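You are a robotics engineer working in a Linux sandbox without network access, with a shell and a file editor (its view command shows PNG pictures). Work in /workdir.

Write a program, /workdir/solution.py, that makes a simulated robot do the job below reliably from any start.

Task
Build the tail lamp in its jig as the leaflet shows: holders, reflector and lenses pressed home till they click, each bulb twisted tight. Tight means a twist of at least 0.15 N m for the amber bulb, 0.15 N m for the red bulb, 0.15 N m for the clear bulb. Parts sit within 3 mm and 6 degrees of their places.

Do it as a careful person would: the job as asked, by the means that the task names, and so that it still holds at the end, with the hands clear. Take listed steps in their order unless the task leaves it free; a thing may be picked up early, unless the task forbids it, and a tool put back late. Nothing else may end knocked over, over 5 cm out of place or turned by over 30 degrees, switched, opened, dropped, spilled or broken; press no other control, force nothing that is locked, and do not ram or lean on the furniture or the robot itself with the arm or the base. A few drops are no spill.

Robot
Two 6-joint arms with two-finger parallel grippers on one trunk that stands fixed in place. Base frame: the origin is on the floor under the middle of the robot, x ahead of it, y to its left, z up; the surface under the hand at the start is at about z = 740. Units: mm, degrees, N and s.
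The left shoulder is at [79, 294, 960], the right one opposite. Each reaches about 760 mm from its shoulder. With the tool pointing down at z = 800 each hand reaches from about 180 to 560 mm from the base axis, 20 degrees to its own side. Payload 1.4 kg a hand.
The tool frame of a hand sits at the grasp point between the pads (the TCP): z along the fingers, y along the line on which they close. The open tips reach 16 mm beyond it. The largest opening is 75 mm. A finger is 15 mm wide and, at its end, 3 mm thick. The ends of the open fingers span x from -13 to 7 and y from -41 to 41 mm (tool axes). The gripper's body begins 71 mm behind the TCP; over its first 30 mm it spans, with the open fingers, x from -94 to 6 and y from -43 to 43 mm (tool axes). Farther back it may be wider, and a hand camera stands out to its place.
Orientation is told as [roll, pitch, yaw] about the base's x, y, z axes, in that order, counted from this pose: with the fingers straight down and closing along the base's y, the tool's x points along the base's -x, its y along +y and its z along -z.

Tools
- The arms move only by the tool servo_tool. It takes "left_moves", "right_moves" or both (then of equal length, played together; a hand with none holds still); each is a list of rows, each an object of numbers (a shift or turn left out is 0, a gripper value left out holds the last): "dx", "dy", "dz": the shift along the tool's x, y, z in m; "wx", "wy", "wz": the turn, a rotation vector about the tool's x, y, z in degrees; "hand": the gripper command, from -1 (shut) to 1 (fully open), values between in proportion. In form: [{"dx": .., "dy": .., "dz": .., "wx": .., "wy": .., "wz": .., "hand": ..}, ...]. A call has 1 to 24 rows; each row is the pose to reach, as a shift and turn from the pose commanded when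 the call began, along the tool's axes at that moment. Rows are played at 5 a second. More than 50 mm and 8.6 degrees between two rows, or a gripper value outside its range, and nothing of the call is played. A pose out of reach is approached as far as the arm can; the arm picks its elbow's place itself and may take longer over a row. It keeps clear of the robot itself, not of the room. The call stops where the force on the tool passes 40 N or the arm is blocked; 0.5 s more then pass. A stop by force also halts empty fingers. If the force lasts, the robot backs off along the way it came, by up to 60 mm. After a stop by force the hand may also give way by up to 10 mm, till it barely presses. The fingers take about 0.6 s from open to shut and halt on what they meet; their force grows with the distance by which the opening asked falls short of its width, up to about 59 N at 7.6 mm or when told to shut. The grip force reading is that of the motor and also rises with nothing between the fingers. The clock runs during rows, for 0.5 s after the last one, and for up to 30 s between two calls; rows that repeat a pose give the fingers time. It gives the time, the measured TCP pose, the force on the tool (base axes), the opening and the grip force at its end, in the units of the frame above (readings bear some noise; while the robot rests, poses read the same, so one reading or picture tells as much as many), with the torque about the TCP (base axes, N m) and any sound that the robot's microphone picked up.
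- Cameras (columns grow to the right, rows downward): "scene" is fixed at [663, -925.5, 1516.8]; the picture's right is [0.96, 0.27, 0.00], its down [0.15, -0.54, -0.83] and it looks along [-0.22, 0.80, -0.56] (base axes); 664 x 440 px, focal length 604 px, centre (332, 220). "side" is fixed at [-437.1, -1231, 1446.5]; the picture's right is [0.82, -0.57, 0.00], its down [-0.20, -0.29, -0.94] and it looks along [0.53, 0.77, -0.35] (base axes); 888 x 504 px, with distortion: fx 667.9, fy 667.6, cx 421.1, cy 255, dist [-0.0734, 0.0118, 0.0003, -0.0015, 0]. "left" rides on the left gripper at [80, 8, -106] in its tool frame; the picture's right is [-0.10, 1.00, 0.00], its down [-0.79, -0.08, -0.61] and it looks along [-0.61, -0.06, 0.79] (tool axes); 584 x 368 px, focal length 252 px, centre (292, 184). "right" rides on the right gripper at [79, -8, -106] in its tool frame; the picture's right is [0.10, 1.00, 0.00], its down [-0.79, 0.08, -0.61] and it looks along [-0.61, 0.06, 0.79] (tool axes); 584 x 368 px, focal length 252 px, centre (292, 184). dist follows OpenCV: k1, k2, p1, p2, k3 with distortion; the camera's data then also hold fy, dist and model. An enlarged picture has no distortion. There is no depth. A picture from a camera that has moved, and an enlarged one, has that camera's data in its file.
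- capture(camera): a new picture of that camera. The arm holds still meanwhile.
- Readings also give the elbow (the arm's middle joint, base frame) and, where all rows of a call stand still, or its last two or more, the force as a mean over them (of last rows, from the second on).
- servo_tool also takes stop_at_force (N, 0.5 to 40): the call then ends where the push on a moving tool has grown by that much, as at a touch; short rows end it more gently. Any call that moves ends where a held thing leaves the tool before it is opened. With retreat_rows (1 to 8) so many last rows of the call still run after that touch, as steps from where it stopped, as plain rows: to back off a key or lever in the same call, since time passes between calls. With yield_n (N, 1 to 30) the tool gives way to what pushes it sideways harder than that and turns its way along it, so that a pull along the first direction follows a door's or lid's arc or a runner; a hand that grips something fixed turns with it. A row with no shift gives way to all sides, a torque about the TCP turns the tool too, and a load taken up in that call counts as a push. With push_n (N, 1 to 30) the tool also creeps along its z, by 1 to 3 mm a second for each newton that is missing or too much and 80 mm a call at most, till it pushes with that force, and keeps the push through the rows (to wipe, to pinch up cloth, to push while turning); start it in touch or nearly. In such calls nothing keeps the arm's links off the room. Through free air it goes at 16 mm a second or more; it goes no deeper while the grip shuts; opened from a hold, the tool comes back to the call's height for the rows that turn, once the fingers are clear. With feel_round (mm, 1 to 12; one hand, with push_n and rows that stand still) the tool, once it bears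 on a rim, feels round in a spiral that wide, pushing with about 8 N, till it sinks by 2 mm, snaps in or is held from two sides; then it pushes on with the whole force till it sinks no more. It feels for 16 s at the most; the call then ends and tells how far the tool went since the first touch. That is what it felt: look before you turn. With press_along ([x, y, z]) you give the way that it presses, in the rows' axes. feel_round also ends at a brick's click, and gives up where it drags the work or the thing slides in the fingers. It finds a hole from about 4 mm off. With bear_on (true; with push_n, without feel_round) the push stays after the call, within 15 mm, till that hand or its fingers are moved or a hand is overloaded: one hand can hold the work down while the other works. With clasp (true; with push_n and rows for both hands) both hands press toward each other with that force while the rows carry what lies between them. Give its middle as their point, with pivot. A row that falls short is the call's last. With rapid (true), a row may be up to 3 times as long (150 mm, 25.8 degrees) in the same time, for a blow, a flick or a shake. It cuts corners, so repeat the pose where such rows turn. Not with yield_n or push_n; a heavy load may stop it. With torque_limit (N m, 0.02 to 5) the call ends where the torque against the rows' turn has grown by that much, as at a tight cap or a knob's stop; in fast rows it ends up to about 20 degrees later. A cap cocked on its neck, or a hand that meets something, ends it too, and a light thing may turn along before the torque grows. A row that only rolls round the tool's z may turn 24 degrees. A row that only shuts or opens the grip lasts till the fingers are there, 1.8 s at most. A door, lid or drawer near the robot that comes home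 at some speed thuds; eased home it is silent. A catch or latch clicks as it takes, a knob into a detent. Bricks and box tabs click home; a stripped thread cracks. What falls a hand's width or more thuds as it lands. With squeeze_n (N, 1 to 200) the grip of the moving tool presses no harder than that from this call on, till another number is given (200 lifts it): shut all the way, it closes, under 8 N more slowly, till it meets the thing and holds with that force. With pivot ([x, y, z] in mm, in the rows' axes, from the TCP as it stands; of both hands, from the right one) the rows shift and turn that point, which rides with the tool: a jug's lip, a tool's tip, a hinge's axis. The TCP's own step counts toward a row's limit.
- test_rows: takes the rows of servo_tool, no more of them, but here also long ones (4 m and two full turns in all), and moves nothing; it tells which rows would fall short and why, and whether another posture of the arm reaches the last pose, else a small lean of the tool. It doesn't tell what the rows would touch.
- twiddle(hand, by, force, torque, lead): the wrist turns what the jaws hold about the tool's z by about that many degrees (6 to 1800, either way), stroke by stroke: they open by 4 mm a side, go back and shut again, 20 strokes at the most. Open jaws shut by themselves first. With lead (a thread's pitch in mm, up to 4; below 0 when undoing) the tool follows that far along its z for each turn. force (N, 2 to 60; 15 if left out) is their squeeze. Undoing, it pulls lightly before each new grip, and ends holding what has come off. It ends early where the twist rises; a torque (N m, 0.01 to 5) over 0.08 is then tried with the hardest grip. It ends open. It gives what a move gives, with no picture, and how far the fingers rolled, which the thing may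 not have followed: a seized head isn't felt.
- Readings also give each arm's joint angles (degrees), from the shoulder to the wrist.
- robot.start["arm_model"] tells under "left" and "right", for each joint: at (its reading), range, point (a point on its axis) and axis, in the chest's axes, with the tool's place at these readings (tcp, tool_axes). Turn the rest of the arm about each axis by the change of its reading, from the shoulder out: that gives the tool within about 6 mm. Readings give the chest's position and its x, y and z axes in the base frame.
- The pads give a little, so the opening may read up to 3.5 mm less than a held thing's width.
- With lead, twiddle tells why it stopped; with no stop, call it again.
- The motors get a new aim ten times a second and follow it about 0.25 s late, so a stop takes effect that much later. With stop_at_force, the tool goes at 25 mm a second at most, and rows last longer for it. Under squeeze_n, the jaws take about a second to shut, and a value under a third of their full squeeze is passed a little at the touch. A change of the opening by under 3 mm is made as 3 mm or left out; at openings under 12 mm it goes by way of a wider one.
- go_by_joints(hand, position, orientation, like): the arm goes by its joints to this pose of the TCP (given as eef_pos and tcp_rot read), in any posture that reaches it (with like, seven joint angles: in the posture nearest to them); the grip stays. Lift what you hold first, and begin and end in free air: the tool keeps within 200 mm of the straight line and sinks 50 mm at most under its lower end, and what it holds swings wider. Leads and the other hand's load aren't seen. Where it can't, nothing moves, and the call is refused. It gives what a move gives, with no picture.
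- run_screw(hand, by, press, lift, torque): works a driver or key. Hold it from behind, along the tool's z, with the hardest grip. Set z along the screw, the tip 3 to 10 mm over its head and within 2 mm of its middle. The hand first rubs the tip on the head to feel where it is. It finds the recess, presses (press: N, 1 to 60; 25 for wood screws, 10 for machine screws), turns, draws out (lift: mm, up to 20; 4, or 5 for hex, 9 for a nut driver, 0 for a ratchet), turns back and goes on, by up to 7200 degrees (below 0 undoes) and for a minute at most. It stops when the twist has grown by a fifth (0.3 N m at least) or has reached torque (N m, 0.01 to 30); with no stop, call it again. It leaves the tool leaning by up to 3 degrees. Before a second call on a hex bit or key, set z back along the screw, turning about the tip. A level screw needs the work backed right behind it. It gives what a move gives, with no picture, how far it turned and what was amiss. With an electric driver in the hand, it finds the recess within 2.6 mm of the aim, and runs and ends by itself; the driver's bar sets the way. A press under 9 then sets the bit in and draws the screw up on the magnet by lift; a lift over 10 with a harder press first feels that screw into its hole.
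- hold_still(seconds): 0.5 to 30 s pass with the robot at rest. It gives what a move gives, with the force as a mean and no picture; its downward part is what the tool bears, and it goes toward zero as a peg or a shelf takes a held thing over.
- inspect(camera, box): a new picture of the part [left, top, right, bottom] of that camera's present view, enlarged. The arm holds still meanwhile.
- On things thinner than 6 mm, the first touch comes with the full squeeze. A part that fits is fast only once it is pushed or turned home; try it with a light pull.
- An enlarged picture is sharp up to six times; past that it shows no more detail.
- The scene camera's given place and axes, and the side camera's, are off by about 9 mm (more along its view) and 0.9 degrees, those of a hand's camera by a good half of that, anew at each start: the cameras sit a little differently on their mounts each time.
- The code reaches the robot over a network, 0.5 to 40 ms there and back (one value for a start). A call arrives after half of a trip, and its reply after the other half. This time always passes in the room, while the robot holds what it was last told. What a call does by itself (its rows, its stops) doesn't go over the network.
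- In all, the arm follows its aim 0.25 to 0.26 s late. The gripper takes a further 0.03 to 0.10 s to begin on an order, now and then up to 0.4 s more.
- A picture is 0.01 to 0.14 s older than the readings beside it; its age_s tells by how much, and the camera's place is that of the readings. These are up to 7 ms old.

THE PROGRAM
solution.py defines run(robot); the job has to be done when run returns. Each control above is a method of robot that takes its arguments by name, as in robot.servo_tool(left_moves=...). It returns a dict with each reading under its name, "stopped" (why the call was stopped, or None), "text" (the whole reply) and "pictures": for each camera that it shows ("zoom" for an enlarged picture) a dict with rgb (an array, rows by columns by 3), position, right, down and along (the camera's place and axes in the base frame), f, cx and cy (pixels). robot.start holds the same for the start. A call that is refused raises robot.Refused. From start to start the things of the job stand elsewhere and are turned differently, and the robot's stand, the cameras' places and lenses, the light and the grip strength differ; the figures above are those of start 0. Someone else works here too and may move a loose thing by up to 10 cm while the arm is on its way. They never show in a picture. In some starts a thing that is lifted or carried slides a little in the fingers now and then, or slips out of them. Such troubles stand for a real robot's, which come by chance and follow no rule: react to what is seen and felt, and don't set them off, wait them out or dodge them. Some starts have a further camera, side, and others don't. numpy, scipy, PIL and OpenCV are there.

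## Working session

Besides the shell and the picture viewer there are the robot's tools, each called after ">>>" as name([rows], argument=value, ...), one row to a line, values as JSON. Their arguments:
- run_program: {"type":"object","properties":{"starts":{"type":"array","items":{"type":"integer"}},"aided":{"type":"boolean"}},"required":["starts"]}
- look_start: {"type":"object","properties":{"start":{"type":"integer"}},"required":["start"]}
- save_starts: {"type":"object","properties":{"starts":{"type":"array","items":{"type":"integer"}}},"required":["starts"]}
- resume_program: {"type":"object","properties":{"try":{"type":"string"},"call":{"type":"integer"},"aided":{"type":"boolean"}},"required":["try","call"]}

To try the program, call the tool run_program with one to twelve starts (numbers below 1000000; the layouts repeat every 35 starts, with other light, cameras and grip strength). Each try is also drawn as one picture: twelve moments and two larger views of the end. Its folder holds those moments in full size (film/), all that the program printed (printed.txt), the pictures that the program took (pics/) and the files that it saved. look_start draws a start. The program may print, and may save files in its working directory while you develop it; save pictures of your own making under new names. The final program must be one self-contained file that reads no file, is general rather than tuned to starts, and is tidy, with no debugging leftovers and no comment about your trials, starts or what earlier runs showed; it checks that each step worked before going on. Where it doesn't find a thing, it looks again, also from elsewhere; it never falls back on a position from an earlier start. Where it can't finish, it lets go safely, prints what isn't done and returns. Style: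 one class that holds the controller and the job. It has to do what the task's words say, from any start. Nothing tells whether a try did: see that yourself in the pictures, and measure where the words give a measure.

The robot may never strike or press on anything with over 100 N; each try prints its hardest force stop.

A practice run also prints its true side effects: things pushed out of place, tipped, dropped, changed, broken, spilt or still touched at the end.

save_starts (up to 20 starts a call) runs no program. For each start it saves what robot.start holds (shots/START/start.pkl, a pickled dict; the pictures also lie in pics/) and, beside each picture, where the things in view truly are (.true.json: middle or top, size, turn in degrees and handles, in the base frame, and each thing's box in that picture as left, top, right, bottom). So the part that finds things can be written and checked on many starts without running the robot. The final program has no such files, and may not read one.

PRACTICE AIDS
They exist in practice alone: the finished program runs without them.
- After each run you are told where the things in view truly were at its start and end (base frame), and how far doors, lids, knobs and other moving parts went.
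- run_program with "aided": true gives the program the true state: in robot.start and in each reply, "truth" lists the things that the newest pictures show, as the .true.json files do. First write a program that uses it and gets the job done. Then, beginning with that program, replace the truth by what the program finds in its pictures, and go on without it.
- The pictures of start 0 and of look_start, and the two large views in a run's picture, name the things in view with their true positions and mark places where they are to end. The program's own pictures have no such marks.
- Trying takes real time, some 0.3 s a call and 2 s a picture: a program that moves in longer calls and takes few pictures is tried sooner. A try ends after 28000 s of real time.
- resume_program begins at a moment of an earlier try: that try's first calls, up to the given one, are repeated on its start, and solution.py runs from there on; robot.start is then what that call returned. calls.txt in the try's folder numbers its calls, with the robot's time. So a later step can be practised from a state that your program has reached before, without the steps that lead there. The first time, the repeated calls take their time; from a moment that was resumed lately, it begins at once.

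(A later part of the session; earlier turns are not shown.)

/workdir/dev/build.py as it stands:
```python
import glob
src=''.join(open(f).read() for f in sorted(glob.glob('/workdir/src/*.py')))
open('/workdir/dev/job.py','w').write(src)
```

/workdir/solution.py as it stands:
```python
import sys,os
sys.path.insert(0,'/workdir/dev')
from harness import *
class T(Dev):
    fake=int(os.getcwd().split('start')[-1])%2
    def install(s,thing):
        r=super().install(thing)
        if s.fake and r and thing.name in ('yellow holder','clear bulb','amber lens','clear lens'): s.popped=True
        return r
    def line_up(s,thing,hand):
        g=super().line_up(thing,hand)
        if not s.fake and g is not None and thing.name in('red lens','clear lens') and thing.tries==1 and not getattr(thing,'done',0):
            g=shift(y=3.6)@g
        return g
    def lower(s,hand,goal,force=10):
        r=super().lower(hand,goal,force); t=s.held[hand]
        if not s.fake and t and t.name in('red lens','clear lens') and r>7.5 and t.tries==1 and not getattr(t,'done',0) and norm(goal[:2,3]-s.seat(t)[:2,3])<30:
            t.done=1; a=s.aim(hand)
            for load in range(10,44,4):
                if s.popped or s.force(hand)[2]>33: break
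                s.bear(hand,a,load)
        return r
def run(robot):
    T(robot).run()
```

```bash
cd /workdir; cat src/70_seating.py
```

```text
    # ------------------------------------------------------------ seating the parts

    def lamp_shift(self, view):
        """By what motion the jig and the lamp in it lie off their known place in a view, if they show."""
        lamp = self.jig
        if self.housing.home:
            shape = join(lamp.shape, moved(self.housing.shape, inv(lamp.T) @ self.housing.T))
            lamp = Record(**{**vars(lamp), "shape": shape, "members": [self.housing]})
        tools = self.links(view.hand, view.joints + np.eye(7, 6) * JOINT_PLAY)[0]
        J = between(lamp.T, tools[6] @ inv(tools[:6]) @ lamp.T)
        fit = self.refit(view, lamp, lamp.T, J.T @ J + np.diag(np.square([1.3, 1.3, 1.3, .4, .4, .3])), 5)
        return fit.T @ inv(lamp.T) if fit and fit.found > .5 else None

    def line_up(self, thing, hand):
        """The tool's pose that seats the held thing, as one picture shows both.

        Where the housing hides the jig, the jig's surveyed place will do."""
        places = np.array([self.seat(thing), self.tool(hand) @ thing.grip])
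        view = self.picture(hand, np.vstack(apply(places, thing.corners)), 2.2)
        self.check_grip(view)
        off = self.lamp_shift(view)
        if off is None:
            off = self.lamp_shift(self.picture(hand))
        if off is None and thing is self.housing:
            off = np.eye(4)
        return None if off is None else self.upright(hand, off @ places[0])

    def approach(self, thing, move):
        """Brings the held thing to just over its seat and gives the tool's pose that seats it."""
        hand, fit = move.hand, FITS[thing.kind]
        for _ in range(4):
            goal = self.line_up(thing, hand) if self.still_holds(hand) else None
            if goal is None or angle_between(goal[:3, 2], move.release[:3, 2]) > 14:
                break
            miss = between(shift(z=fit.entry + 6) @ goal, self.tool(hand))
            if norm(miss[:3]) < 6 and norm(miss[3:]) < 5:
                return goal
            climb = goal[2, 3] + fit.hover - self.aim(hand)[2, 3]
            if climb > 8:
                self.rise(hand, climb)
            if not (self.steer(hand, shift(z=fit.hover) @ goal, 3) and self.steer(hand, shift(z=fit.entry + 6) @ goal, 3)):
                self.rise(hand, 12)
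        return None

    def press(self, hand, thing):
        """Presses a part straight down, harder and harder, till it clicks or gives way without a click."""
        fit, start, level = FITS[thing.kind], self.aim(hand), self.height(hand)
        for load in range(10, fit.press + 12, 4):
            gone = level - self.height(hand) > 2 * fit.catch + 3.5
            if self.clicks or gone or self.force(hand)[2] > fit.press or self.bear(hand, start, load):
                break
        thing.snapped |= self.clicks > 0

    def insert(self, thing, move):
        """Brings the held thing into its seat, presses it if it has to click, and lets go of it there.

        Where it stays on the rim, it is not pressed, which would tilt it against its neighbours, but lined
        up anew and then tried a little to each side.  A bulb swings between the pads at such a touch, so it
        gets only one try from each grasp."""
        hand, fit = move.hand, FITS[thing.kind]
        if not self.travel(hand, shift(z=fit.hover) @ move.release, rest=2):
            return False
        offsets = np.vstack([np.zeros((2, 3)), ring(fit.play, 0, n=4)[[1, 3, 0, 2]], np.zeros((1, 3)), ring(1.6 * fit.play, 0, n=4)])
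        for attempt, (x, y, _) in enumerate(offsets[thing.tries - 1:thing.tries] if thing.kind == "bulb" else offsets):
            goal = None if self.popped else self.approach(thing, move)
            if goal is None:
                break
            self.steer(hand, shift(x, y, fit.entry + 2.5) @ goal, 2.5)
            self.clicks = 0
            left = self.lower(hand, shift(x, y, fit.catch - 5) @ goal) + fit.catch - 5
            inside = left < (fit.entry + fit.catch) / 2
            if fit.press and (self.clicks or left < (fit.entry + fit.catch) / 2 + 1.2 + attempt / 4):
                self.press(hand, thing)
            if self.still_holds(hand) and (thing.snapped or inside and (fit.entry > 10 or attempt > 5)):
                self.ease(hand)
                self.let_go(hand, fit.gap)
                thing.T = shift(z=fit.catch) @ self.seat(thing)
                return True
            self.steer(hand, shift(z=fit.entry + 6) @ goal, 4)
        self.rise(hand, fit.hover)
        return False

    def push_home(self, thing):
        """Presses on a part in its seat with the fingertips.  Tells whether it was felt at about its height."""
        relief, top = self.relief(), self.seat(thing)[:3, 3]
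        top[2] = under(relief[0], top)
        T = shift(*top) @ turn(2, np.arange(0, 360, 15))[:, None] @ turn(1, np.arange(-36, 37, 12)) @ pose(axes=DOWN) @ shift(z=-16)
        T = T.reshape(-1, 4, 4)
        costs = {hand: self.tool_costs(hand, shift(z=4) @ T, 6, relief) for hand in SIDE}
        hand = min(costs, key=lambda hand: costs[hand].min())
        goal = T[costs[hand].argmin()]
        if not self.travel(hand, shift(z=40) @ goal, 17, 2):
            return False
        off = self.lamp_shift(self.picture(hand))
        goal = goal if off is None else off @ goal
        self.steer(hand, shift(z=14) @ goal, 3)
        self.clicks = 0
        felt = 1 < self.lower(hand, shift(z=-9) @ goal) < 15
        if felt:
            self.press(hand, thing)
        self.rise(hand, HOVER)
        return felt

    def sight_seated(self, view, thing, expected):
        """The fit of a thing that is expected in its seat, with the lamp's shift in that view, if both show."""
        off = self.lamp_shift(view)
        if off is None:
            return None
        for spread in ((1.2, 1.8, 1.5, 1), (3.5, 3, 7, 3)):
            fit = self.refit(view, thing, off @ expected, self.spread(thing, expected, *spread))
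            if fit and fit.found > .55 and fit.colour > .3:
                fit.T, fit.off = self.untwisted(thing, fit.T, expected), off
                return fit
        return None

    def sightings_of(self, thing, expected):
        """The fits of a thing that is expected in its seat, from one side after the other."""
        hand = "left" if self.jig.T[1, 3] > 0 else "right"
        hand = min(SIDE, key=lambda h: (norm(self.aim(h)[:3, 3] - self.parking(h)[:3, 3]) < 60, h != hand))
        for yaw in (None, -60 * SIDE[hand], 40 * SIDE[hand]):
            view = self.look(hand, self.jig.T[:3, 3], 240, apply(self.jig.T, self.jig.corners), yaw, opening=FULL_OPEN)
            fit = self.sight_seated(view, thing, expected)
            if fit:
                yield fit

    def check_housing(self):
        """Looks at the housing and notes whether it sits in the jig."""
        housing, housing.home = self.housing, False
        for fit in self.sightings_of(housing, self.jig.T):
            if np.less(self.apart(housing, fit.T, fit.off @ self.jig.T), (3, 2.5)).all():
                housing.T = self.jig.T @ step(between(fit.off @ self.jig.T, fit.T) * (.6, .6, 0, 0, 0, .6))
                housing.home = True
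                break
        return housing.home

    def left_standing(self, thing):
        """Whether a part that was let go in its seat is still seen there, straight or not."""
        if thing is self.housing or thing.T is None or self.holder_of(thing) or self.apart(thing, thing.T, self.seat(thing))[0] > 12:
            return False
        fit = next(self.sightings_of(thing, thing.T), None)
        if fit and self.apart(thing, fit.T, fit.off @ self.seat(thing))[1] > 7:
            thing.T = inv(fit.off) @ fit.T
        return bool(fit)

    def overhead(self, thing, longest=0):
        """The easiest grasp from above of a seated thing, and how far it can turn clockwise from there."""
        relief, moves = self.relief(thing), []
        for hand in SIDE:
            for grasp in (grasp for grasp in thing.grasps if abs(grasp.lean) <= 36 and grasp.seating < HOPELESS):
                poses = grasp.poses[::-1]
                cost = worst = self.tool_costs(hand, thing.T @ poses, grasp.width, relief) + abs(grasp.lean) / 12
                for k in range(longest // 15 + 1):
                    worst = np.maximum(worst, np.roll(cost, -k))
                    if k >= 2 or not longest:
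                        moves.append(Record(hand=hand, grasp=grasp, grip=inv(poses[worst.argmin()]), skew=0,
                                            stroke=15 * k, cost=worst.min() + longest / (15 * k or 1)))
        return min(moves, key=lambda move: move.cost)

    def take_seated(self, thing, move):
        """Grips a thing that stands in its seat.  Where it doesn't show time and again, the lamp tells its place."""
        standing, opening = thing.T, min(move.grasp.width + 30, FULL_OPEN)
        if not self.travel(move.hand, shift(z=40) @ standing @ inv(move.grip), opening, 2):
            return False
        view = self.picture(move.hand, self.surroundings(thing, 30))
        fit = self.sight_seated(view, thing, standing)
        off = self.lamp_shift(view) if not fit and thing.tries > 3 else None
        if not fit and off is None:
            self.failed += [self.aim(move.hand)] * 2
            return False
        seen = fit.T if fit else off @ standing
        thing.T = shift(*apply(seen, move.grasp.point) - apply(standing, move.grasp.point)) @ standing
        return self.take(thing, move)

    def reseat(self, thing):
        """Takes a thing that stands in its seat with a straighter grasp, and seats it anew."""
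        move = self.overhead(thing)
        move.release = self.seat(thing) @ inv(move.grip)
        return self.take_seated(thing, move) and self.insert(thing, move)

    def twist(self, hand, angles, **options):
        """Turns the held bulb clockwise.  The hand bears on it meanwhile, which keeps the holder from turning along."""
        axis = shift(*apply(self.aim(hand) @ self.held[hand].grip, (0, 0, GLOBE_Z)))
        return self.play(hand, axis @ turn(2, -np.array(angles)) @ inv(axis) @ self.aim(hand), None, 1, load=BEARING, **options)

    def tighten(self, bulb):
        """Twists a bulb that stands in its holder, stroke by stroke, till it is felt to bear the torque.

        A stop that comes before the thread can have run out has to be felt twice."""
        standing, turned = bulb.T, 0
        for _ in range(7):
            move = self.overhead(bulb, 165)
            if not self.take_seated(bulb, move):
                bulb.T = standing
                return False
            hand, start, torque = move.hand, self.tool(move.hand), 0
            self.bear(hand, start, BEARING / 2)
            self.bear(hand, start, BEARING)
            if self.twist(hand, np.arange(5, move.stroke - 9, 5), torque_limit=TIGHT + .03):
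                self.bear(hand, self.tool(hand), BEARING)
                for _ in range(10):
                    self.twist(hand, [.9])
                    torque = self.reading[hand + "_moment"][2] - WRIST_FRICTION
                    if torque > TIGHT + .02:
                        break
            turned += norm(between(start, self.tool(hand))[3:])
            self.ease(hand)
            self.let_go(hand)
            bulb.T = standing
            if torque >= TIGHT:
                if turned > 60:
                    return True
                turned = 60
        return False
```

```bash
cd /workdir; cat src/80_job.py; cat src/60_handling.py
```

```text
    # ------------------------------------------------------------ the job

    def fetch(self, thing):
        """Gets a thing into a grasp that can seat it and gives that move.  A thing in the way only goes aside."""
        aside = thing.aside
        for _ in range(10):
            if not self.holder_of(thing):
                if aside and not thing.aside or not self.locate(thing):
                    break
                move = self.plan(thing)
                if move.cost > HOPELESS or not self.pick(thing, move):
                    continue
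            else:
                move = self.plan(thing)
            if move.final:
                return move
            self.set_down(thing, move)
        return None

    def on_jig(self, thing):
        corners = apply(inv(self.jig.T) @ thing.T, thing.corners)
        return (np.abs(corners[:, :2]) < self.jig.corners.max(0)[:2]).all(1).any()

    def clear_jig(self):
        """Moves aside what lies on the jig.  Tells whether it is then bare."""
        for _ in range(12):
            there = [t for t in self.loose() if t.T is not None and t.kind != "housing" and self.on_jig(t)]
            if not there:
                return True
            thing = max(there, key=lambda t: apply(t.T, t.corners)[:, 2].max())
            thing.aside = True
            self.fetch(thing)
        return False

    def install(self, thing):
        """Fetches, seats and fastens one part, and sees that it sits."""
        if not thing.snapped and not self.left_standing(thing):
            move = (thing is not self.housing or self.clear_jig()) and self.fetch(thing)
            if not move or not self.insert(thing, move):
                return False
        if thing is self.housing:
            return self.check_housing()
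        straight = self.apart(thing, thing.T, self.seat(thing))[1] < 7
        if thing.kind == "bulb":
            thing.home = (straight or self.reseat(thing)) and self.tighten(thing)
        else:
            if straight and not thing.snapped:
                self.push_home(thing)
            thing.home = thing.snapped or self.reseat(thing) and thing.snapped
        if thing.home:
            thing.T = None
            self.reshape_lamp()
            self.check_housing()
        return thing.home

    def reshape_lamp(self):
        """Makes the parts that are home a part of the housing's shape."""
        parts = [t for t in self.things.values() if t.home and t is not self.housing]
        places = [shift(z=-THREAD * (t.kind == "bulb")) @ self.place_in_housing(t) for t in parts]
        self.housing.shape = join(housing_shape(), *(moved(t.shape, T) for t, T in zip(parts, places)))

    def secure(self):
        """After a catch was heard to let go, presses all parts home again but the holders under lenses."""
        self.popped = False
        for thing in [t for t in self.things.values() if t.snapped and t.home]:
            over = [t for t in self.things.values() if t.home and t is not thing and t is not self.housing
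                    and norm(between(self.seat(t), self.seat(thing))[:2]) < 1]
            if thing.kind == "holder" and len(over) > 1 or self.push_home(thing) or self.push_home(thing):
                continue
            if thing.kind != "holder" or not over:
                thing.T, thing.home, thing.snapped = self.seat(thing), False, False
                self.reshape_lamp()

    def lay_down(self, at_all_costs=False):
        """Puts what is still held on the bench, if it can be laid down properly or has to go."""
        for hand in SIDE:
            for _ in range(4):
                thing = self.held[hand]
                if thing:
                    thing.aside = True
                    move = self.plan(thing)
                    if move.cost < AWKWARD or at_all_costs:
                        self.set_down(thing, move)
                    thing.aside = False

    def attempt(self, action, *arguments):
        """Runs a step.  One that the robot refuses, or that can't be worked out from the pictures, has failed."""
        try:
            return action(*arguments)
        except (self.robot.Refused, ValueError, IndexError) as trouble:
            print(f"{action.__name__} failed: {trouble}")
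            for hand in SIDE:
                self.take_stock(hand, slack=True)
            return False

    def build(self, parts):
        """Installs the parts in their order; a part that fails is tried anew a few times."""
        while not all(thing.home for thing in parts):
            thing = next(thing for thing in parts if not thing.home)
            thing.tries, thing.moves = thing.tries + 1, 0
            if thing.tries > 7:
                return
            if not self.attempt(self.install, thing):
                self.attempt(self.lay_down)
                if self.housing.home:
                    self.attempt(self.check_housing)
                if thing.tries > 1:
                    thing.rests = thing.all_rests
            for _ in range(3):
                if self.popped:
                    self.attempt(self.secure)

    def run(self):
        parts = sorted((t for t in self.things.values() if t.kind in FITS), key=lambda t: list(FITS).index(t.kind))
        if self.attempt(self.survey) or self.attempt(self.survey):
            self.build(parts)
        self.attempt(self.lay_down, True)
        for hand in SIDE:
            self.attempt(self.travel, hand, self.parking(hand))
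        undone = [thing.name for thing in parts if not thing.home]
        print("Not done: " + ", ".join(undone) if undone else "The tail lamp is built.")

    # ------------------------------------------------------------ handling

    def steer(self, hand, goal, within, opening=None):
        """Moves the tool to a pose near by, and again if it rests too far from it.  Tells whether the way was free."""
        before, stops = self.force(hand), 0
        for _ in range(4):
            stopped = self.play(hand, [goal], opening, 1, 14, stop_at_force=12)
            miss, stops = between(self.tool(hand), goal), stops + bool(stopped)
            if stops > 1 or norm(self.force(hand)) > norm(before) + 8:
                return False
            if norm(miss[:3]) < within and norm(miss[3:]) < within:
                break
            self.take_stock(hand, bool(stopped))
        return True

    def lower(self, hand, goal, force=10):
        """Goes straight down to a pose, or till something is met twice.  Gives the height that is left."""
        heights = []
        while len(heights) < 4 and self.play(hand, [goal], None, 1, 5, stop_at_force=force):
            heights.append(self.height(hand))
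            if len(heights) > 1 and heights[-2] - heights[-1] < 2.5:
                break
        return self.height(hand) - goal[2, 3]

    def rise(self, hand, by, opening=None, stride=25):
        return self.play(hand, [shift(z=by) @ self.aim(hand)], opening, 0, stride)

    def jaws(self, hand, opening, squeeze=200):
        self.play(hand, [], opening, 1, squeeze_n=squeeze)

    def take(self, thing, move):
        """Comes down on a thing from right over it and grips it.  Tells whether the hand then holds it."""
        hand, grasp = move.hand, thing.T @ inv(move.grip)
        opening = min(move.grasp.width + 2 * JAW_GAP + abs(move.skew), FULL_OPEN)
        free = self.steer(hand, shift(z=30) @ grasp, 2.5, opening) and self.lower(hand, grasp) < 5
        if free:
            if norm(between(self.tool(hand), grasp)[:3]) > 2.5 and self.force(hand)[2] < 5:
                self.take_stock(hand)
                self.steer(hand, grasp, 2.5)
            self.jaws(hand, 0, SQUEEZE)
        if not free or not -6 < self.width(hand) - move.grasp.width < 3:
            self.jaws(hand, opening)
            self.rise(hand, HOVER)
            self.failed.append(grasp)
            return False
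        grip = inv(self.tool(hand)) @ thing.T
        thing.grip = thing.anchor = shift(y=-apply(grip, move.grasp.point)[1]) @ grip
        thing.width, thing.grasp, thing.balked, self.held[hand] = self.width(hand), move.grasp, 0, thing
        return True

    def pick(self, thing, move):
        """Picks up a thing that has just been located, if it is still there."""
        hand, expected, point = move.hand, thing.T, thing.grasps[0].point
        if not self.travel(hand, shift(z=HOVER) @ askew(thing, point, move.skew) @ inv(move.grip), FULL_OPEN, 2):
            return False
        view = self.picture(hand, self.surroundings(thing, 22))
        fit = self.refit(view, thing, expected, self.spread(thing, expected, 2.5, 1.5, 2 if thing.leans else .7, 2))
        if (not fit or fit.quality < .45 * min(thing.quality, .6)
                or self.apart(thing, fit.T, expected)[0] > (8 if fit.quality < .6 else 15)):
            return False
        thing.T = self.untwisted(thing, fit.T, expected)
        thing.T = askew(thing, point, move.skew)
        if not self.take(thing, move):
            return False
        self.rise(hand, HOVER)
        return self.still_holds(hand)

    @staticmethod
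    def untwisted(thing, T, like):
        """The pose T with such turns about its z as don't show, so as to be most like another."""
        D = inv(T) @ like
        spin = np.degrees(np.arctan2(D[1, 0] - D[0, 1], D[0, 0] + D[1, 1]))
        return T @ turn(2, round(spin * thing.symmetry / 360) * 360 / thing.symmetry if thing.symmetry else spin)

    def refit(self, view, thing, T, cov, starts=3):
        """Fits a thing that is expected at T with a covariance, by the edges that nothing hides."""
        points, eye, held = apply(T, thing.shape.edges[:, :3]), view.T[:3, 3], self.held[view.hand]
        others = [(t, t.T) for t in self.known(thing, *getattr(thing, "members", ()))
                  if t.kind not in ("jig", "board", "leaflet")
                  and norm(middle_of(t) - apply(T, thing.middle)) < t.radius + thing.radius + 50]
        if held and held is not thing:
            others.append((held, view.T @ inv(self.mount[view.hand]) @ held.grip))
        shows, covers = np.ones(len(points), bool), view.mask.copy()
        for other, place in others:
            bears = other.kind == "housing" and other is not held
            shows &= ~hidden(apply(inv(place), eye), apply(inv(place), points), other.shape.solids, .4 if bears else -1.5)
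            if not bears:
                covers |= covered(view, place, other.corners)
        shape = Record(edges=thing.shape.edges[shows], solids=thing.shape.solids)
        fits = list(filter(None, (fit_edges(view, shape, T, cov, 2 * sharpness(view), view.mask, start)
                                  for start in likely_poses(view, shape, T, cov, view.mask, starts))))
        for fit in fits:
            fit.colour = self.agreement(view, thing, fit.T, covers)[0]
            fit.quality = fit.colour * fit.found
        return max(fits, key=lambda fit: fit.merit + fit.colour, default=None)

    def still_holds(self, hand):
        """Whether the jaws are still round the thing; if not, notes where it was lost."""
        thing = self.held[hand]
        if thing and self.width(hand) < thing.width - 8:
            thing.T, self.held[hand] = self.tool(hand) @ thing.grip, None
            thing.T[2, 3], thing.rests = BENCH_Z + 10, thing.all_rests
        return self.held[hand] is not None

    def fit_grip(self, view, grip, deviations, starts=1):
        """Fits the held thing near a grip, from which it may deviate about the pads' middle."""
        thing, tool = self.held[view.hand], view.T @ inv(self.mount[view.hand])
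        J = carried(inv(grip) @ shift(*PAD))
        fit = self.refit(view, thing, tool @ grip, J @ np.diag(np.square(deviations)) @ J.T, starts)
        if not fit:
            return Record(grip=grip, found=0, score=0)
        fit.grip = inv(tool) @ self.untwisted(thing, fit.T, tool @ grip)
        swung = norm(between(thing.anchor, fit.grip)[3:])
        fit.score = max(fit.hits.sum() - .6 * (~fit.hits).sum(), 0) * (.5 + fit.colour) * (1 - swung / 150)
        return fit

    def check_grip(self, view):
        """Sees how the held thing sits between the fingers: about as it was gripped, or else slid down or swung.

        That it has moved so must show against a second background too."""
        hand, thing = view.hand, self.held[view.hand]
        free, swing = (5, .7) if thing.kind == "bulb" else (1.2, 2)
        little, much = (1.2, .6, 1.2, free / 3, swing, free / 3), (3, .6, 3, free, 5, free)
        firm = self.fit_grip(view, thing.anchor, little, 3)
        thing.grip = firm.grip
        if firm.found > .85:
            return
        down = -self.tool(hand)[2, :3] * (1, 0, 1)
        changes = [(0, 0, 0, 0, y, 0) for y in range(-48, 49, 12)]
        changes += [(*down * slide, 0, y, 0) for slide in (7, 14, 21) for y in (-12, 0, 12)]
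        changes += [(0, 0, 0, x, y, 0) for x in (-14, 14) for y in (-14, 0, 14) if thing.kind == "bulb"]
        loose = max((self.fit_grip(view, shift(*PAD) @ step(d) @ shift(*-PAD) @ thing.anchor, much) for d in changes),
                    key=lambda fit: fit.score)
        if loose.found > .65 and loose.score > 1.2 * firm.score:
            here = self.aim(hand)
            self.play(hand, [shift(z=30) @ here], None, 2)
            view = self.picture(hand, apply(self.tool(hand) @ loose.grip, thing.corners), 2.2)
            firm, loose = self.fit_grip(view, thing.anchor, little, 3), self.fit_grip(view, loose.grip, little, 2)
            if loose.found > .65 and loose.score > 1.12 * firm.score:
                thing.grip = thing.anchor = loose.grip
                thing.grasp = min(thing.grasps, key=lambda grasp: norm(between(grasp.poses, inv(thing.grip)), axis=1).min())
            else:
                self.steer(hand, here, 3)

    def upright(self, hand, place):
        """The tool's pose, as near to the present one as may be, that brings the held thing to a place."""
        thing = self.held[hand]
        return self.untwisted(thing, place, self.aim(hand) @ thing.grip) @ inv(thing.grip)

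    def let_go(self, hand, gap=JAW_GAP):
        """Opens the jaws by a gap a side and draws the hand off."""
        thing = self.held[hand]
        thing.T, self.held[hand] = self.tool(hand) @ thing.grip, None
        self.jaws(hand, min(thing.width + 2 * gap + 1, FULL_OPEN))
        self.rise(hand, HOVER - 15)

    def set_down(self, thing, move):
        """Puts the held thing on the bench; keeps it if it has swung or something seems to stand there."""
        hand, place = move.hand, move.release @ move.grip
        if not self.travel(hand, shift(z=HOVER) @ move.release, rest=2) or not self.still_holds(hand):
            return
        self.check_grip(self.picture(hand, apply(self.tool(hand) @ thing.grip, thing.corners), 1.6))
        goal = self.upright(hand, place)
        if angle_between(goal[:3, 2], move.release[:3, 2]) > 14:
            if thing.balked < 2:
                thing.balked += 1
                return
            goal = shift(z=BENCH_Z - apply(move.release @ thing.grip, thing.corners)[:, 2].min()) @ move.release
        self.steer(hand, shift(z=14) @ goal, 4)
        if self.lower(hand, shift(z=-3) @ goal, 7) > 10 and not thing.balked:
            thing.balked += 1
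            self.taken.append(np.r_[apply(place, thing.middle)[:2], BENCH_Z])
            self.rise(hand, HOVER)
        elif self.still_holds(hand):
            self.ease(hand)
            self.let_go(hand)
            thing.aside, thing.moves = False, thing.moves + 1

    def bear(self, hand, T, load):
        """Bears down with a load at the height that the tool has got to."""
        return self.play(hand, [shift(z=self.height(hand) - FLEX * load - T[2, 3]) @ T], None, 1, load=load)

    def ease(self, hand):
        """Takes the load off the hand, so that it stays where it is when the jaws open."""
        start = self.aim(hand)
        for load in (0, -3, -6):
            if self.force(hand)[2] > 4:
                self.bear(hand, start, load)
```

```bash
cd /workdir; cat src/15_things.py src/20_arms.py
```

```text
# ---------------------------------------------------------------- colours and things

# Ranges of log(red / green), log(blue / green) and log(brightness), all against the bench top.
COLOURS = {
    "brown": ((.12, .55), (-.4, .15), (-2.2, -.45)),
    "black": ((-.2, .1), (-.05, .5), (-4, -.7)),
    "wood": ((.1, .4), (-.6, -.12), (-1, .4)),
    "white": ((-.15, .05), (.07, .4), (-.6, 1)),
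    "pale": ((-.15, .1), (-.15, .3), (-.5, 1)),
    "green": ((-2, -.25), (-1.2, .1), (-2.5, .5)),
    "blue": ((-2, -.15), (.35, 2), (-2.5, .5)),
    "yellow": ((0, .3), (-4, -.62), (-2, .6)),
    "amber": ((.33, .8), (-4, -.62), (-2, .6)),
    "red": ((.58, 3), (-.25, .6), (-2.5, .5)),
    "clear": ((-.2, .04), (.06, .3), (-.65, 1)),
    "metal": ((-.2, .1), (.03, .3), (-1, 1)),
    "amber glass": ((.09, .65), (-1.6, -.085), (-1.3, .6)),
    "red glass": ((.1, 1.6), (-.09, .2), (-1.6, .5)),
    "clear glass": ((-.2, .02), (.03, .3), (-.7, 1)),
}


# How the parts go in, in the leaflet's order: the heights over its seat at which a part clears its neighbours,
# clears the rim and catches, its play to the sides, the gap that the jaws have room to open by, the most that
# it is pressed with, and by how many degrees it may lie askew between the open jaws.
FITS = {"housing": Record(hover=40, entry=11, catch=0, play=3.6, gap=JAW_GAP, press=0, skew=0),
        "holder": Record(hover=40, entry=12, catch=6, play=3.2, gap=2.6, press=27, skew=24),
        "bulb": Record(hover=40, entry=12, catch=0, play=2.4, gap=JAW_GAP, press=0, skew=26),
        "reflector": Record(hover=34, entry=4, catch=1, play=2, gap=3, press=33, skew=24),
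        "lens": Record(hover=72, entry=6, catch=1, play=2, gap=3, press=33, skew=14)}


def alike(one, other):
    """Whether two colours can be taken for each other."""
    return all(a[0] < b[1] - .05 and b[0] < a[1] - .05 for a, b in zip(COLOURS[one], COLOURS[other]))


def make_thing(kind, colour, shape, symmetry, tilts=(0,), falls=()):
    """symmetry tells in how many turns about its z it looks the same; 0 stands for round.

    It rests at one of the tilts, or after a fall at one of the falls."""
    corners = np.vstack([body.corners for body in shape.solids])
    middle = (corners.min(0) + corners.max(0)) / 2
    rests = []
    for tilt in tilts + falls:
        T = turn(1, tilt) @ shift(*-middle)
        rests.append(shift(z=-apply(T, corners)[:, 2].min()) @ T)
    return Record(kind=kind, colour=colour, shape=shape, symmetry=symmetry, rests=rests[:len(tilts)], all_rests=rests,
                  corners=corners, middle=middle, radius=norm(corners - middle, axis=1).max(),
                  T=None, home=False, snapped=False, aside=False, tries=0, moves=0)


def make_grasps(thing, hold, width, leans, floor=-np.inf, cost=0., seats=True):
    """The ways to grip a thing.  Each has the tool's poses in the thing's axes for all turns that don't show.

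    The hold's origin comes between the pads, which close along its y.  Coming from above, the fingers
    stay higher on the thing than floor.  A grasp is worse for seating where the hand's camera sees a
    bulb's base hidden behind its globe."""
    turns = turn(2, np.linspace(0, 360, thing.symmetry or 24, endpoint=False))
    grasps = []
    for lean in leans:
        G = hold @ turn(1, lean) @ pose(axes=DOWN) @ shift(*-PAD)
        if abs(lean) < 75:
            G = shift(z=max(floor - apply(G, hand_points(width)[:36])[:, 2].min(), 0)) @ G
        grasps.append(Record(poses=turns @ G, point=hold[:3, 3], width=width, lean=lean,
                             cost=cost + (thing.kind in ("reflector", "lens")) * (lean / 30) ** 2 * seats,
                             seating=4 * (thing.kind == "bulb" and 12 < lean < 60) if seats else 999))
    return grasps


def list_things():
    things = {"jig": make_thing("jig", "brown", jig_shape(), 1),
              "leaflet": make_thing("leaflet", "white", leaflet_shape(), 1),
              "board": make_thing("board", "wood", board_shape(), 1),
              "housing": make_thing("housing", "black", housing_shape(), 1)}
    for colour in LAMP_COLOURS:
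        things[colour + " lens"] = make_thing("lens", colour + " glass", lens_shape(colour), 4, falls=(90, 180))
    for colour in HOLDER_COLOURS:
        things[colour + " holder"] = make_thing("holder", colour, holder_shape(colour), 0, (0, 101.6, 73.1, 88), (180,))
    things["reflector"] = make_thing("reflector", "red", reflector_shape(), 2, falls=(90, 180))
    for colour in LAMP_COLOURS:
        things[colour + " bulb"] = make_thing("bulb", colour, bulb_shape(colour), 0, (81,))
    # The holds that can't seat a part serve to bring it nearer (by a socket's walls, by the ends, by the upper
    # edge) or to turn it right way up after a fall.
    overturning = (-180, -132, -120, -90, 90, 120, 132)
    holds = {"housing": [(shift(x, 0, 10) @ turn(2, spin), 57.6, range(-36, 37, 12), 2.5, abs(x) / 30)
                         for x in (0, -30, 30) for spin in (0, 180)]
                        + [(shift(x, 0, 20) @ turn(2, spin), 47.5, (-54, -48, -36), DECK - .5, 6, False)
                           for x in SOCKET_X[1:] for spin in (90, -90)],
             "holder": [(shift(z=25), 25.6, range(-72, 73, 6), 19),
                        (shift(z=25), 29.5, range(-114, -77, 6), 19, 0, False),
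                        (shift(z=17), 31, [*range(-150, -119, 6), *range(78, 127, 6)], 19, 0, False)]
                       + [(shift(z=15) @ turn(0, s), HOLDER_TOP, [0], -np.inf, 5, False) for s in (90, -90)],
             "bulb": [(shift(z=GLOBE_Z), 2 * GLOBE_R, range(-132, 133, 6))]
                     + [(shift(z=23.5) @ turn(0, s) @ shift(z=3), 47, [0], -np.inf, 5, False) for s in (90, -90)],
             "reflector": [(shift(z=10), 45.6, range(-48, 49, 12), 5.3),
                           (shift(z=10) @ turn(2, 90), 30, range(-48, 49, 12), 5.3, .3),
                           (shift(z=5), 45.6, overturning, -np.inf, 1, False)],
             "lens": [(shift(z=38), 56, range(-48, 49, 12)), (shift(-12, 0, 46), 56, (-60, -54, -48), 0, 3, False),
                      (shift(z=26), 56, overturning, -np.inf, 1, False)]}
    for name, thing in things.items():
        thing.name = name
        thing.grasps = [grasp for hold in holds.get(thing.kind, ()) for grasp in make_grasps(thing, *hold)]
    return things


def askew(thing, point, degrees):
    """A thing's pose when it is turned on the spot about one of its points."""
    spot = shift(*apply(thing.T, point))
    return spot @ turn(2, degrees) @ inv(spot) @ thing.T


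def middle_of(thing):
    return apply(thing.T, thing.middle)


def painted(view, thing, T):
    """For each of a thing's colours, the pixels that would show it."""
    labels, names, eye = np.zeros(view.size[::-1], np.uint8), [None], apply(inv(T), view.T[:3, 3])
    patches = [p for p in thing.shape.patches if p.colour and (hasattr(p, "planes") or eye[2] > p.corners[0, 2])]
    to_camera = inv(view.T) @ T
    for patch in sorted(patches, key=lambda p: round(p.corners.mean(0) @ T[2, :3], 2)):
        if patch.colour not in names:
            names.append(patch.colour)
        fill(labels, project(view, apply(to_camera, patch.corners)), names.index(patch.colour))
    return {name: labels == k for k, name in enumerate(names) if name}


def covered(view, T, points):
    """The pixels behind the hull of those points that lie before the camera."""
    area, X = np.zeros(view.size[::-1], np.uint8), apply(inv(view.T) @ T, points)
    if (X[:, 2] > 20).any():
        fill(area, project(view, X[X[:, 2] > 20]))
    return area > 0


def grown(mask, by):
    return cv2.dilate(mask.astype(np.uint8), np.ones((2 * by + 1, 2 * by + 1), np.uint8)) > 0


class TailLampJob:
    """The controller of both arms and the job."""

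    def __init__(self, robot):
        self.robot, self.reading = robot, robot.start
        self.chest = np.array(robot.start["chest position"], float)
        self.shoulder = {h: self.chest + np.r_[robot.start["arm_model"][h]["point"][0][:2], 0] for h in SIDE}
        self.joint_offset = {h: np.zeros(6) for h in SIDE}
        self.arm_offset = {h: np.zeros(3) for h in SIDE}
        self.mount = {h: camera_mount(h) for h in SIDE}
        self.wanted = {h: self.read_pose(h) for h in SIDE}
        self.commanded = dict(self.wanted)
        self.sense = {h: np.zeros(6) for h in SIDE}
        self.tint = {h: np.ones(3) for h in SIDE}
        self.held = {h: None for h in SIDE}
        self.rounds = {h: 0 for h in SIDE}
        self.clicks, self.popped = 0, False
        self.taken, self.failed = [], []
        self.sightings, self.solved = [], np.zeros(30)
        self.things = list_things()
        self.jig, self.housing = self.things["jig"], self.things["housing"]

    # ------------------------------------------------------------ kinematics

    def links(self, hand, q):
        """arm_links for the true arm at the motors' angles q."""
        return arm_links(hand, self.shoulder[hand] + self.arm_offset[hand], q + self.joint_offset[hand])

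    def joints_for(self, hand, T):
        """The motors' angles that put the tool truly at the poses T."""
        return arm_joints(hand, self.shoulder[hand] + self.arm_offset[hand], T) - self.joint_offset[hand]

    def bulk(self, hand, T, points):
        """Points of the hand and points round the wrist at the true tool poses T."""
        _, _, end, wrist = self.links(hand, self.joints_for(hand, T))
        centre = T[..., :3, 3] - T[..., :3, :3] @ WRIST_TO_TCP
        balls = np.stack([end, centre, centre - 50 * wrist[..., 0], centre + 55 * wrist[..., 0]], -2)
        balls = balls[..., None, :] + 42 * np.vstack([np.eye(3), -np.eye(3)])
        return np.concatenate([apply(T, points), balls.reshape(T.shape[:-2] + (24, 3))], -2)

    def margin(self, hand, T):
        """About how many degrees the arm keeps from its joints' ends and its trunk at the true tool poses T."""
        q = self.joints_for(hand, T)
        inside = np.minimum(q - JOINT_LOW, JOINT_HIGH - q).min(-1)
        stretch = q[..., 2] + self.joint_offset[hand][2] - JOINT_LOW[2] + 4
        x, y, z = np.moveaxis(self.bulk(hand, T, HAND_CORNERS) - self.chest, -1, 0)
        slab = np.maximum(x - SLAB_FRONT, z - SLAB_TOP).min(-1)
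        posts = np.minimum(np.maximum(x - 145, np.abs(y) - 15), np.maximum(np.hypot(x - 60, np.abs(y) - 300) - 73, z - 84))
        return np.minimum.reduce([inside, stretch, slab - 5, posts.min(-1) / 2.5 + 2])

    def read_pose(self, hand):
        axes = Rotation.from_euler("xyz", self.reading[hand + "_tcp_rot"], degrees=True).as_matrix()
        return pose(self.reading[hand + "_eef_pos"], axes @ DOWN)

    def true_pose(self, hand, T):
        return self.links(hand, arm_joints(hand, self.shoulder[hand], T))[0]

    def motor_pose(self, hand, T):
        return arm_links(hand, self.shoulder[hand], self.joints_for(hand, T))[0]

    def tool(self, hand):
        """Where the tool truly is."""
        return self.true_pose(hand, self.read_pose(hand))

    def aim(self, hand):
        """Where the tool is truly meant to be."""
        return self.true_pose(hand, self.wanted[hand])

    def width(self, hand):
        return self.reading[hand + "_width"]

    def force(self, hand):
        return np.array(self.reading[hand + "_wrist_force"])

    def height(self, hand):
        """How high the tool is; the arm bends under a load, which the motors don't tell."""
        return self.tool(hand)[2, 3] + FLEX * self.force(hand)[2]

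    # ------------------------------------------------------------ moving

    def call(self, name, **arguments):
        reply = getattr(self.robot, name)(**arguments)
        if "clock" in reply:
            self.reading = reply
            heard = " ".join(line for line in reply["text"].splitlines() if line.startswith("heard"))
            self.clicks += "snap" in heard or "click" in heard
            self.popped |= "pop" in heard
        return reply

    def play(self, hand, path, opening=None, rest=0, stride=40., load=0, **options):
        """Moves through the true tool poses of a path.  Gives the reason if it was stopped.

        Each joint is commanded ahead by the angle that its friction holds it back, and by the angle
        that it gives when the pads bear straight down with the load."""
        shoulder, wanted = self.shoulder[hand], self.wanted[hand]
        poses = subdivide(wanted, [self.motor_pose(hand, T) for T in path], stride, 7.2)
        ahead, q, slowed = [], arm_joints(hand, shoulder, wanted), paced(hand, shoulder, wanted, poses)
        rest += 4 * (len(slowed) > len(poses))
        for T in slowed:
            q, before = arm_joints(hand, shoulder, T), q
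            self.sense[hand] = np.clip(self.sense[hand] + (q - before) / .04, -1, 1)
            heights = (arm_links(hand, shoulder, q + np.eye(7, 6) / 100)[0] @ np.r_[PAD, 1])[:, 2]
            torques = load * np.degrees(heights[6] - heights[:6]) / 10
            ahead.append(arm_links(hand, shoulder, q + friction(q) * self.sense[hand] + torques / STIFFNESS)[0])
        ahead = subdivide(self.commanded[hand], ahead, 49, 8.5)
        ahead += (ahead or [self.commanded[hand]])[-1:] * rest
        self.wanted[hand], stopped = (poses or [wanted])[-1], None
        for first in range(0, len(ahead), 24):
            rows = self.rows(hand, ahead[first:first + 24], opening)
            reply = self.call("servo_tool", **{hand + "_moves": rows}, **options)
            self.commanded[hand] = ahead[first:first + 24][-1]
            stopped = reply["stopped"] or ("out of reach" if "out of reach" in reply["text"] else None)
            if stopped:
                break
        if stopped:
            self.take_stock(hand, slack=True)
        return stopped

    def rows(self, hand, poses, opening=None):
        steps = between(self.commanded[hand], np.array(poses)) * (.001, .001, .001, 1, 1, 1)
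        for before, spin in zip(steps[:, 3:], steps[1:, 3:]):
            if norm(spin - before) > 180:
                spin -= 360 * unit(spin)
        grip = {} if opening is None else {"hand": float(np.clip(2 * opening / FULL_OPEN - 1, -1, 1))}
        return [dict(zip(("dx", "dy", "dz", "wx", "wy", "wz"), d), **grip) for d in steps.tolist()]

    def in_reach(self, hand, path):
        """Asks the robot whether it can follow a path of true tool poses."""
        poses = self.motor_pose(hand, np.array(path)[::-(len(path) // 25 + 1)][::-1])
        return "fall short" not in self.call("test_rows", **{hand + "_moves": self.rows(hand, poses)})["text"]

    def take_stock(self, hand, slack=False):
        """Goes on from where the arm has come to rest, in free air or after a stop."""
        self.wanted[hand] = self.read_pose(hand)
        self.sense[hand] = self.sense[hand] * (not slack)
        q = arm_joints(hand, self.shoulder[hand], self.wanted[hand])
        self.commanded[hand] = arm_links(hand, self.shoulder[hand], q + friction(q) * self.sense[hand])[0]

    def joint_path(self, hand, start, goal):
        a, b = self.joints_for(hand, start), self.joints_for(hand, goal)
        d = between(start, goal)
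        n = int(max(np.abs(b - a).max() / 7, norm(d[3:]) / 7, norm(d[:3]) / 34)) + 1
        return self.links(hand, a + (b - a) * np.arange(1, n + 1)[:, None] / n)[0]

    # ------------------------------------------------------------ pictures

    def picture(self, hand, points=None, pad=1.15):
        """A picture from a hand's camera, enlarged to the given points if there are any."""
        self.take_stock(hand)
        shown = self.robot.start["pictures"][hand]
        size = np.array(shown["rgb"].shape[1::-1])
        box = None
        if points is not None:
            whole = Record(f=shown["f"], centre=np.array([shown["cx"], shown["cy"]]))
            u = np.clip(project(whole, apply(inv(self.tool(hand) @ self.mount[hand]), points)), 0, size)
            half = size / 2 * max((np.ptp(u, axis=0) / size).max() * pad, .2)
            if half[0] < .45 * size[0]:
                middle = np.clip((u.min(0) + u.max(0)) / 2, half, size - half)
                box = [int(v) for v in np.r_[middle - half, middle + half].round()]
        if box:
            shot = self.call("inspect", camera=hand, box=box)["pictures"]["zoom"]
        else:
            shot = self.call("capture", camera=hand)["pictures"][hand]
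        return self.make_view(hand, shot, self.width(hand))

    def make_view(self, hand, shot, width):
        axes = Rotation.from_matrix(np.array([shot["right"], shot["down"], shot["along"]]).T).as_matrix()
        rgb = np.asarray(shot["rgb"])
        view = Record(hand=hand, rgb=rgb, f=shot["f"], centre=np.array([shot["cx"], shot["cy"]]) - .5,
                      size=np.array(rgb.shape[1::-1]), width=width, colours={}, found=0,
                      smooth=cv2.GaussianBlur(rgb.astype(np.float32), (0, 0), .6 + shot["f"] / 2000),
                      joints=arm_joints(hand, self.shoulder[hand], pose(shot["position"], axes) @ inv(camera_mount(hand))))
        self.place_view(view)
        return view

    def place_view(self, view):
        """Sets a view's camera pose and the mask of the hand itself from the present calibration."""
        view.T = self.links(view.hand, view.joints)[0] @ self.mount[view.hand]
        mask, to_camera = np.zeros(view.size[::-1], np.uint8), inv(self.mount[view.hand])
        sections = ((16.5, -5, 3.2), (1, -19, 6.2), (-11, -30, 8.5), (-45, -70, 23.5), (-66, -90, 25))
        for s in (-1, 1):
            for pair in zip(sections, sections[1:]):
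                corners = [(x, s * (view.width / 2 + y), z) for z, back, thick in pair
                           for x, y in ((back, 0), (6.5, 0), (6.5, thick))]
                fill(mask, project(view, apply(to_camera, corners)))
        fill(mask, project(view, apply(to_camera, np.vstack([rect(50, 63, z, -43) for z in (-62, -100)]))))
        grow = 2 * int(1.5 + view.f / 250) + 1
        view.mask = cv2.dilate(mask, np.ones((grow, grow), np.uint8)) > 0

    def viewpoint(self, hand, point, distance, yaw, pitch, roll=0, raised=16):
        """The tool pose that puts a point so many degrees above the middle of the picture."""
        axes = about(2, yaw) @ about(1, pitch) @ about(0, roll) @ DOWN
        sight = self.mount[hand] @ turn(0, raised) @ (0, 0, distance, 1)
        return pose(point - axes @ sight[:3], axes)
```

```bash
cd /workdir; cat dev/final.sh; cat dev/sm.sh; n=$(grep -n "#38[0-9] " runs/044_start58/log.txt | head -1 | cut -d: -f1); sed -n "${n},+70p" runs/044_start58/log.txt | cut -c1-220
```

```text
#!/bin/bash
cd /workdir; python3 dev/build.py; { cat dev/job.py; printf '\n\ndef run(robot):\n    TailLampJob(robot).run()\n'; } > solution.py
#!/bin/bash
# trouble summary of runs
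for d in /workdir/runs/$1*; do echo "== $(basename $d) $(tail -n1 $d/printed.txt | cut -c1-80)"; python3 - $d <<'PY'
import sys,re
L=open(sys.argv[1]+'/log.txt').read().splitlines(); n=0; out=[]
for l in L:
    if l.startswith(' lineup'): n+=1
    if l.startswith('= insert'):
        if n>2: out.append(f"{l[2:].split(' ->')[0]} x{n}")
        n=0
    m=re.search(r'cost([\d.]+)',l)
    if l.startswith('= ') and re.search('-> False',l) and 'left_standing' not in l or 'SLID' in l or 'lineup None' in l or 'sight_seated' in l and 'None' in l: out.append(re.sub(r' t\d+$','',l.strip('= ')).replace(' -> False','!').replace(' -> None','!'))
    elif l.startswith(' plan') and float(m[1])>25: out.append(' '.join(l.split()[:6]))
    elif "pop" in l: out.append("POP "+l.split()[0])
    elif l.startswith("= feel_in") or l.startswith("= push_home"): out.append(l[2:].split(" t")[0].replace(" ->",""))
    elif 'thud' in l: out.append('THUD '+l.split()[0])
    elif re.search('passed 40|blocked|left the tool|slip',l): out.append('STOP '+l.split()[0])
    elif 'Traceback' in l or 'Error' in l: out.append(l[:100])
o=[]
for x in out:
    if not o or o[-1]!=x: o.append(x)
print('; '.join(o[:28]),'...' if len(o)>28 else '')
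PY
done
  #380 t490 l12  at[465.4 -36.6 821.7] F[-2.9  1.5  0. ] M-0.01 w74.8 g0 
 refit clear bulb q0.71 found0.78 col0.91 n160 d[ 1.6  1.4 -1.8] rot[0.5 0.3 0. ] #381 true[464.0, -52.0, 751.0] tilt81 mine[465.1 -50.  750.9]
  #382 t492 l4 stop12 at[469.7 -36.7 790. ] F[-0.5 -0.5  1.4] M0.01 w35.8 g0 
  #383 t494 l7 stop10 at[469.7 -36.2 760. ] F[0.4 0.4 1.7] M-0.02 w35.8 g0 
 lower left0.8 None
  #384 t495 l1 sque50.0 at[469.7 -36.3 759.7] F[-0.6  0.3  1.5] M0.04 w23.8 g55 
  #385 t496 l3  at[470.  -36.3 817.5] F[ 2.  -1.5 -1. ] M0.03 w23.8 g55 
= pick clear bulb -> True #385 t496
  #387 t502 l24  at[544.9 -41.9 849.2] F[ 0.3 -0.3  1. ] M0.0 w23.8 g55 
  #388 t502 l1  at[544.9 -41.9 849.1] F[0.1 0.3 0.9] M0.0 w23.8 g56 
 refit clear bulb q0.86 found0.96 col0.90 n77 d[-0.2  0.1  3.7] rot[ 0.7 -0.6  0.7] #389 true[551.0, -39.0, 833.0] tilt1 mine[550.6 -38.2 837.4]
 refit jig q0.65 found0.81 col0.80 n649 d[-1.3  0.2  1.3] rot[-2.4 -0.3 -0.1] #389 
 lineup clear bulb est[ 0.9 -1.4 41. ] tilt0 err[ 0.  -0.4  2.8] ttilt1 #389
  #390 t504 l2 stop12 at[544.9 -39.7 853.5] F[ 0.1 -0.9 -1. ] M-0.05 w23.8 g55 
  #391 t505 l2 stop12 at[543.9 -40.4 844.5] F[-0.1  0.4 -0.6] M0.01 w23.8 g55 
  #392 t506 l2 stop12 at[544.4 -40.9 846.5] F[ 1.5 -2.3 -1.1] M0.02 w23.8 g55 
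  #393 t508 l3 stop12 at[544.2 -40.5 825.4] F[-0.5 -0.1  0.5] M-0.03 w23.8 g55 
 refit clear bulb q0.73 found0.90 col0.81 n82 d[-0.2 -0.3  4.2] rot[ 0.2  1.2 -0.2] #394 true[548.0, -40.0, 808.0] tilt2 mine[548.8 -37.6 813.7]
 refit jig q0.63 found0.76 col0.83 n519 d[0.5 2.7 1.3] rot[-2.2  0.1  0.3] #394 
 lineup clear bulb est[-2.5 -2.8 17.8] tilt4 err[-0.3 -0.8  4.6] ttilt2 #394
  #395 t509 l2 stop12 at[546.  -39.1 821.9] F[-1.6 -0.2  1.2] M-0.01 w23.8 g55 
  #396 t510 l5 stop10 at[545.1 -39.1 816.8] F[-7.1 -0.2  6.3] M0.02 w23.8 g55 
 lower left15.4 clear bulb
  #397 t512 l3 stop12 at[545.4 -38.1 821.7] F[ 1.4 -3.9 -3.3] M-0.01 w23.8 g54 
  #398 t513 l2  at[546.4 -38.5 862.4] F[ 2.6 -2.2 -2.7] M0.02 w23.8 g55 
= insert clear bulb -> False #398 t513
= install clear bulb -> False #398 t513
 plan clear bulb left lean60 cost9.5 final=False skew0 to[386.1  10.  759.5]
  #400 t519 l23  at[385.2   8.7 819.9] F[ 0.4 -0.1  0.4] M-0.04 w23.7 g55 heard: pop
 refit clear bulb q0.59 found0.76 col0.78 n83 d[-1.7  1.8 -0. ] rot[-0.7  1.  -0.9] #401 true[392.0, -1.0, 803.0] tilt44 mine[394.1   1.  810.7]
  #402 t522 l5 stop12 at[387.6   6.5 792.7] F[-0.9 -0.3  3.4] M-0.02 w23.7 g55 stopped in row 4 (left hand): FORCE
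  #403 t524 l3 stop12 at[387.6   5.2 792.7] F[-1.9  1.6  2.9] M0.0 w23.7 g55 stopped in row 2 (left hand): FORCE
  #404 t525 l9 stop7 at[388.8   4.9 792.3] F[ 0.1 -0.8  5.1] M-0.02 w23.7 g55 stopped in row 3 (left hand): FORCE
  #405 t526 l9 stop7 at[390.    4.1 792.2] F[ 0.5 -0.6  3.4] M-0.02 w23.7 g54 stopped in row 3 (left hand): FORCE
 lower left35.8 clear bulb
  #406 t527 l3  at[390.6   3.2 850.4] F[ 0.7  0.1 -1.5] M-0.02 w23.7 g55 
= set_down clear bulb -> None #406 t527
 plan clear bulb left lean60 cost9.5 final=False skew0 to[405.  -31.7 759.5]
  #408 t530 l6  at[404.3 -28.7 817.1] F[-1.8  1.6  0.1] M0.03 w23.7 g55 
 refit clear bulb q0.59 found0.77 col0.76 n75 d[-1.2  2.3 -0.4] rot[-0.2 -0.7 -0.1] #409 true[409.0, -38.0, 800.0] tilt43 mine[410.1 -38.7 807.5]
  #410 t533 l5 stop12 at[408.9 -36.  792. ] F[-1.8  2.4  0.4] M-0.03 w23.7 g55 stopped in row 4 (left hand): FORCE
  #411 t534 l3 stop12 at[408.7 -36.4 791.5] F[-0.7  0.1  2.6] M0.0 w23.7 g56 stopped in row 2 (left hand): FORCE
  #412 t535 l8 stop7 at[409.3 -36.9 793.1] F[-1.8  2.2 -0.5] M0.05 w23.7 g55 stopped in row 3 (left hand): FORCE
  #413 t536 l9 stop7 at[408.4 -36.5 791.9] F[-0.1  0.3  2.5] M0.0 w23.7 g55 stopped in row 3 (left hand): FORCE
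 lower left35.2 clear bulb
  #414 t537 l1 sque200 at[409.4 -36.  792.8] F[-1.6  2.2 -0.4] M0.01 w35.6 g0 
  #415 t538 l2  at[410.2 -36.7 835.2] F[ 0.5 -1.  -0.3] M0.04 w35.6 g0 
= set_down clear bulb -> None #415 t538
  #417 t542 l14  at[507.8  22.9 859.3] F[ 0.9 -1.3  0.6] M-0.02 w74.6 g0 
 refit jig q0.66 found0.85 col0.78 n427 d[ 0.6  2.7 -1.5] rot[-0.6 -0.4  0.3] #418 
 refit housing q0.01 found0.17 col0.08 n834 d[ 0.3 -1.2 -0.6] rot[-0.6 -0.3  0.1] #418 true[431.0, 21.0, 757.0] tilt3 mine[549.3   2.2 757.4]
 refit housing q0.01 found0.17 col0.08 n816 d[-1.5 -1.6  0. ] rot[-1.4 -2.5  0.7] #418 true[431.0, 21.0, 757.0] tilt3 mine[547.5   1.8 758. ]
= sight_seated housing -> None #418 t542
  #420 t544 l7  at[525.   38.7 863.8] F[-3.4  1.3 -0.5] M0.0 w74.6 g0 
 refit jig q0.57 found0.75 col0.76 n318 d[ 0.6  1.7 -1.8] rot[-1.  -1.1 -0. ] #421 
 refit housing q0.01 found0.19 col0.07 n757 d[ 0.7 -0.3  0.3] rot[-0.1 -0.9 -0.3] #421 true[431.0, 21.0, 757.0] tilt3 mine[549.8   2.2 758. ]
 refit housing q0.02 found0.20 col0.07 n725 d[-1.1  1.6 -1.8] rot[ 2.6 -2.9  0.3] #421 true[431.0, 21.0, 757.0] tilt3 mine[548.    4.1 755.9]
= sight_seated housing -> None #421 t544
  #423 t548 l11  at[501.    3.9 857. ] F[ 3.7 -2.7 -0.1] M0.0 w74.6 g0 
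 refit jig q0.65 found0.88 col0.74 n614 d[-0.6 -1.   0.1] rot[-0.3 -0.2 -0. ] #424 
 refit housing q0.02 found0.20 col0.10 n842 d[0.  0.4 0.1] rot[-0.   0.1  0.5] #424 true[431.0, 21.0, 757.0] tilt3 mine[547.8  -0.  759.7]
 refit housing q0.02 found0.21 col0.10 n848 d[-0.5 -2.3  0.8] rot[ 1.2  2.3 -0.5] #424 true[431.0, 21.0, 757.0] tilt3 mine[547.3  -2.8 760.5]
= sight_seated housing -> None #424 t548
= check_housing  -> False #424 t548
  #426 t552 l17  at[542.1  85.7 875. ] F[ 3.2 -1.1  0. ] M0.02 w17.2 g0 
 refit jig q0.72 found0.94 col0.77 n342 d[ 0.5  1.9 -0.7] rot[-0.7  0.3  0.3] #427 
  #428 t555 l4 stop12 at[542.5  88.  843.8] F[ 1.5 -0.2  0.6] M0.01 w17.2 g0 
  #429 t556 l6 stop10 at[543.   87.7 822. ] F[-1.1 -0.5  0.3] M-0.03 w17.2 g0 
 lower left1.1 None
  #430 t557 l2  at[535.2  91.4 812.1] F[ 0.8 -0.6  0.9] M0.01 w17.2 g0 
  #431 t558 l2  at[527.4  95.2 796.5] F[0.3 0.  0.7] M0.0 w17.2 g0 
```

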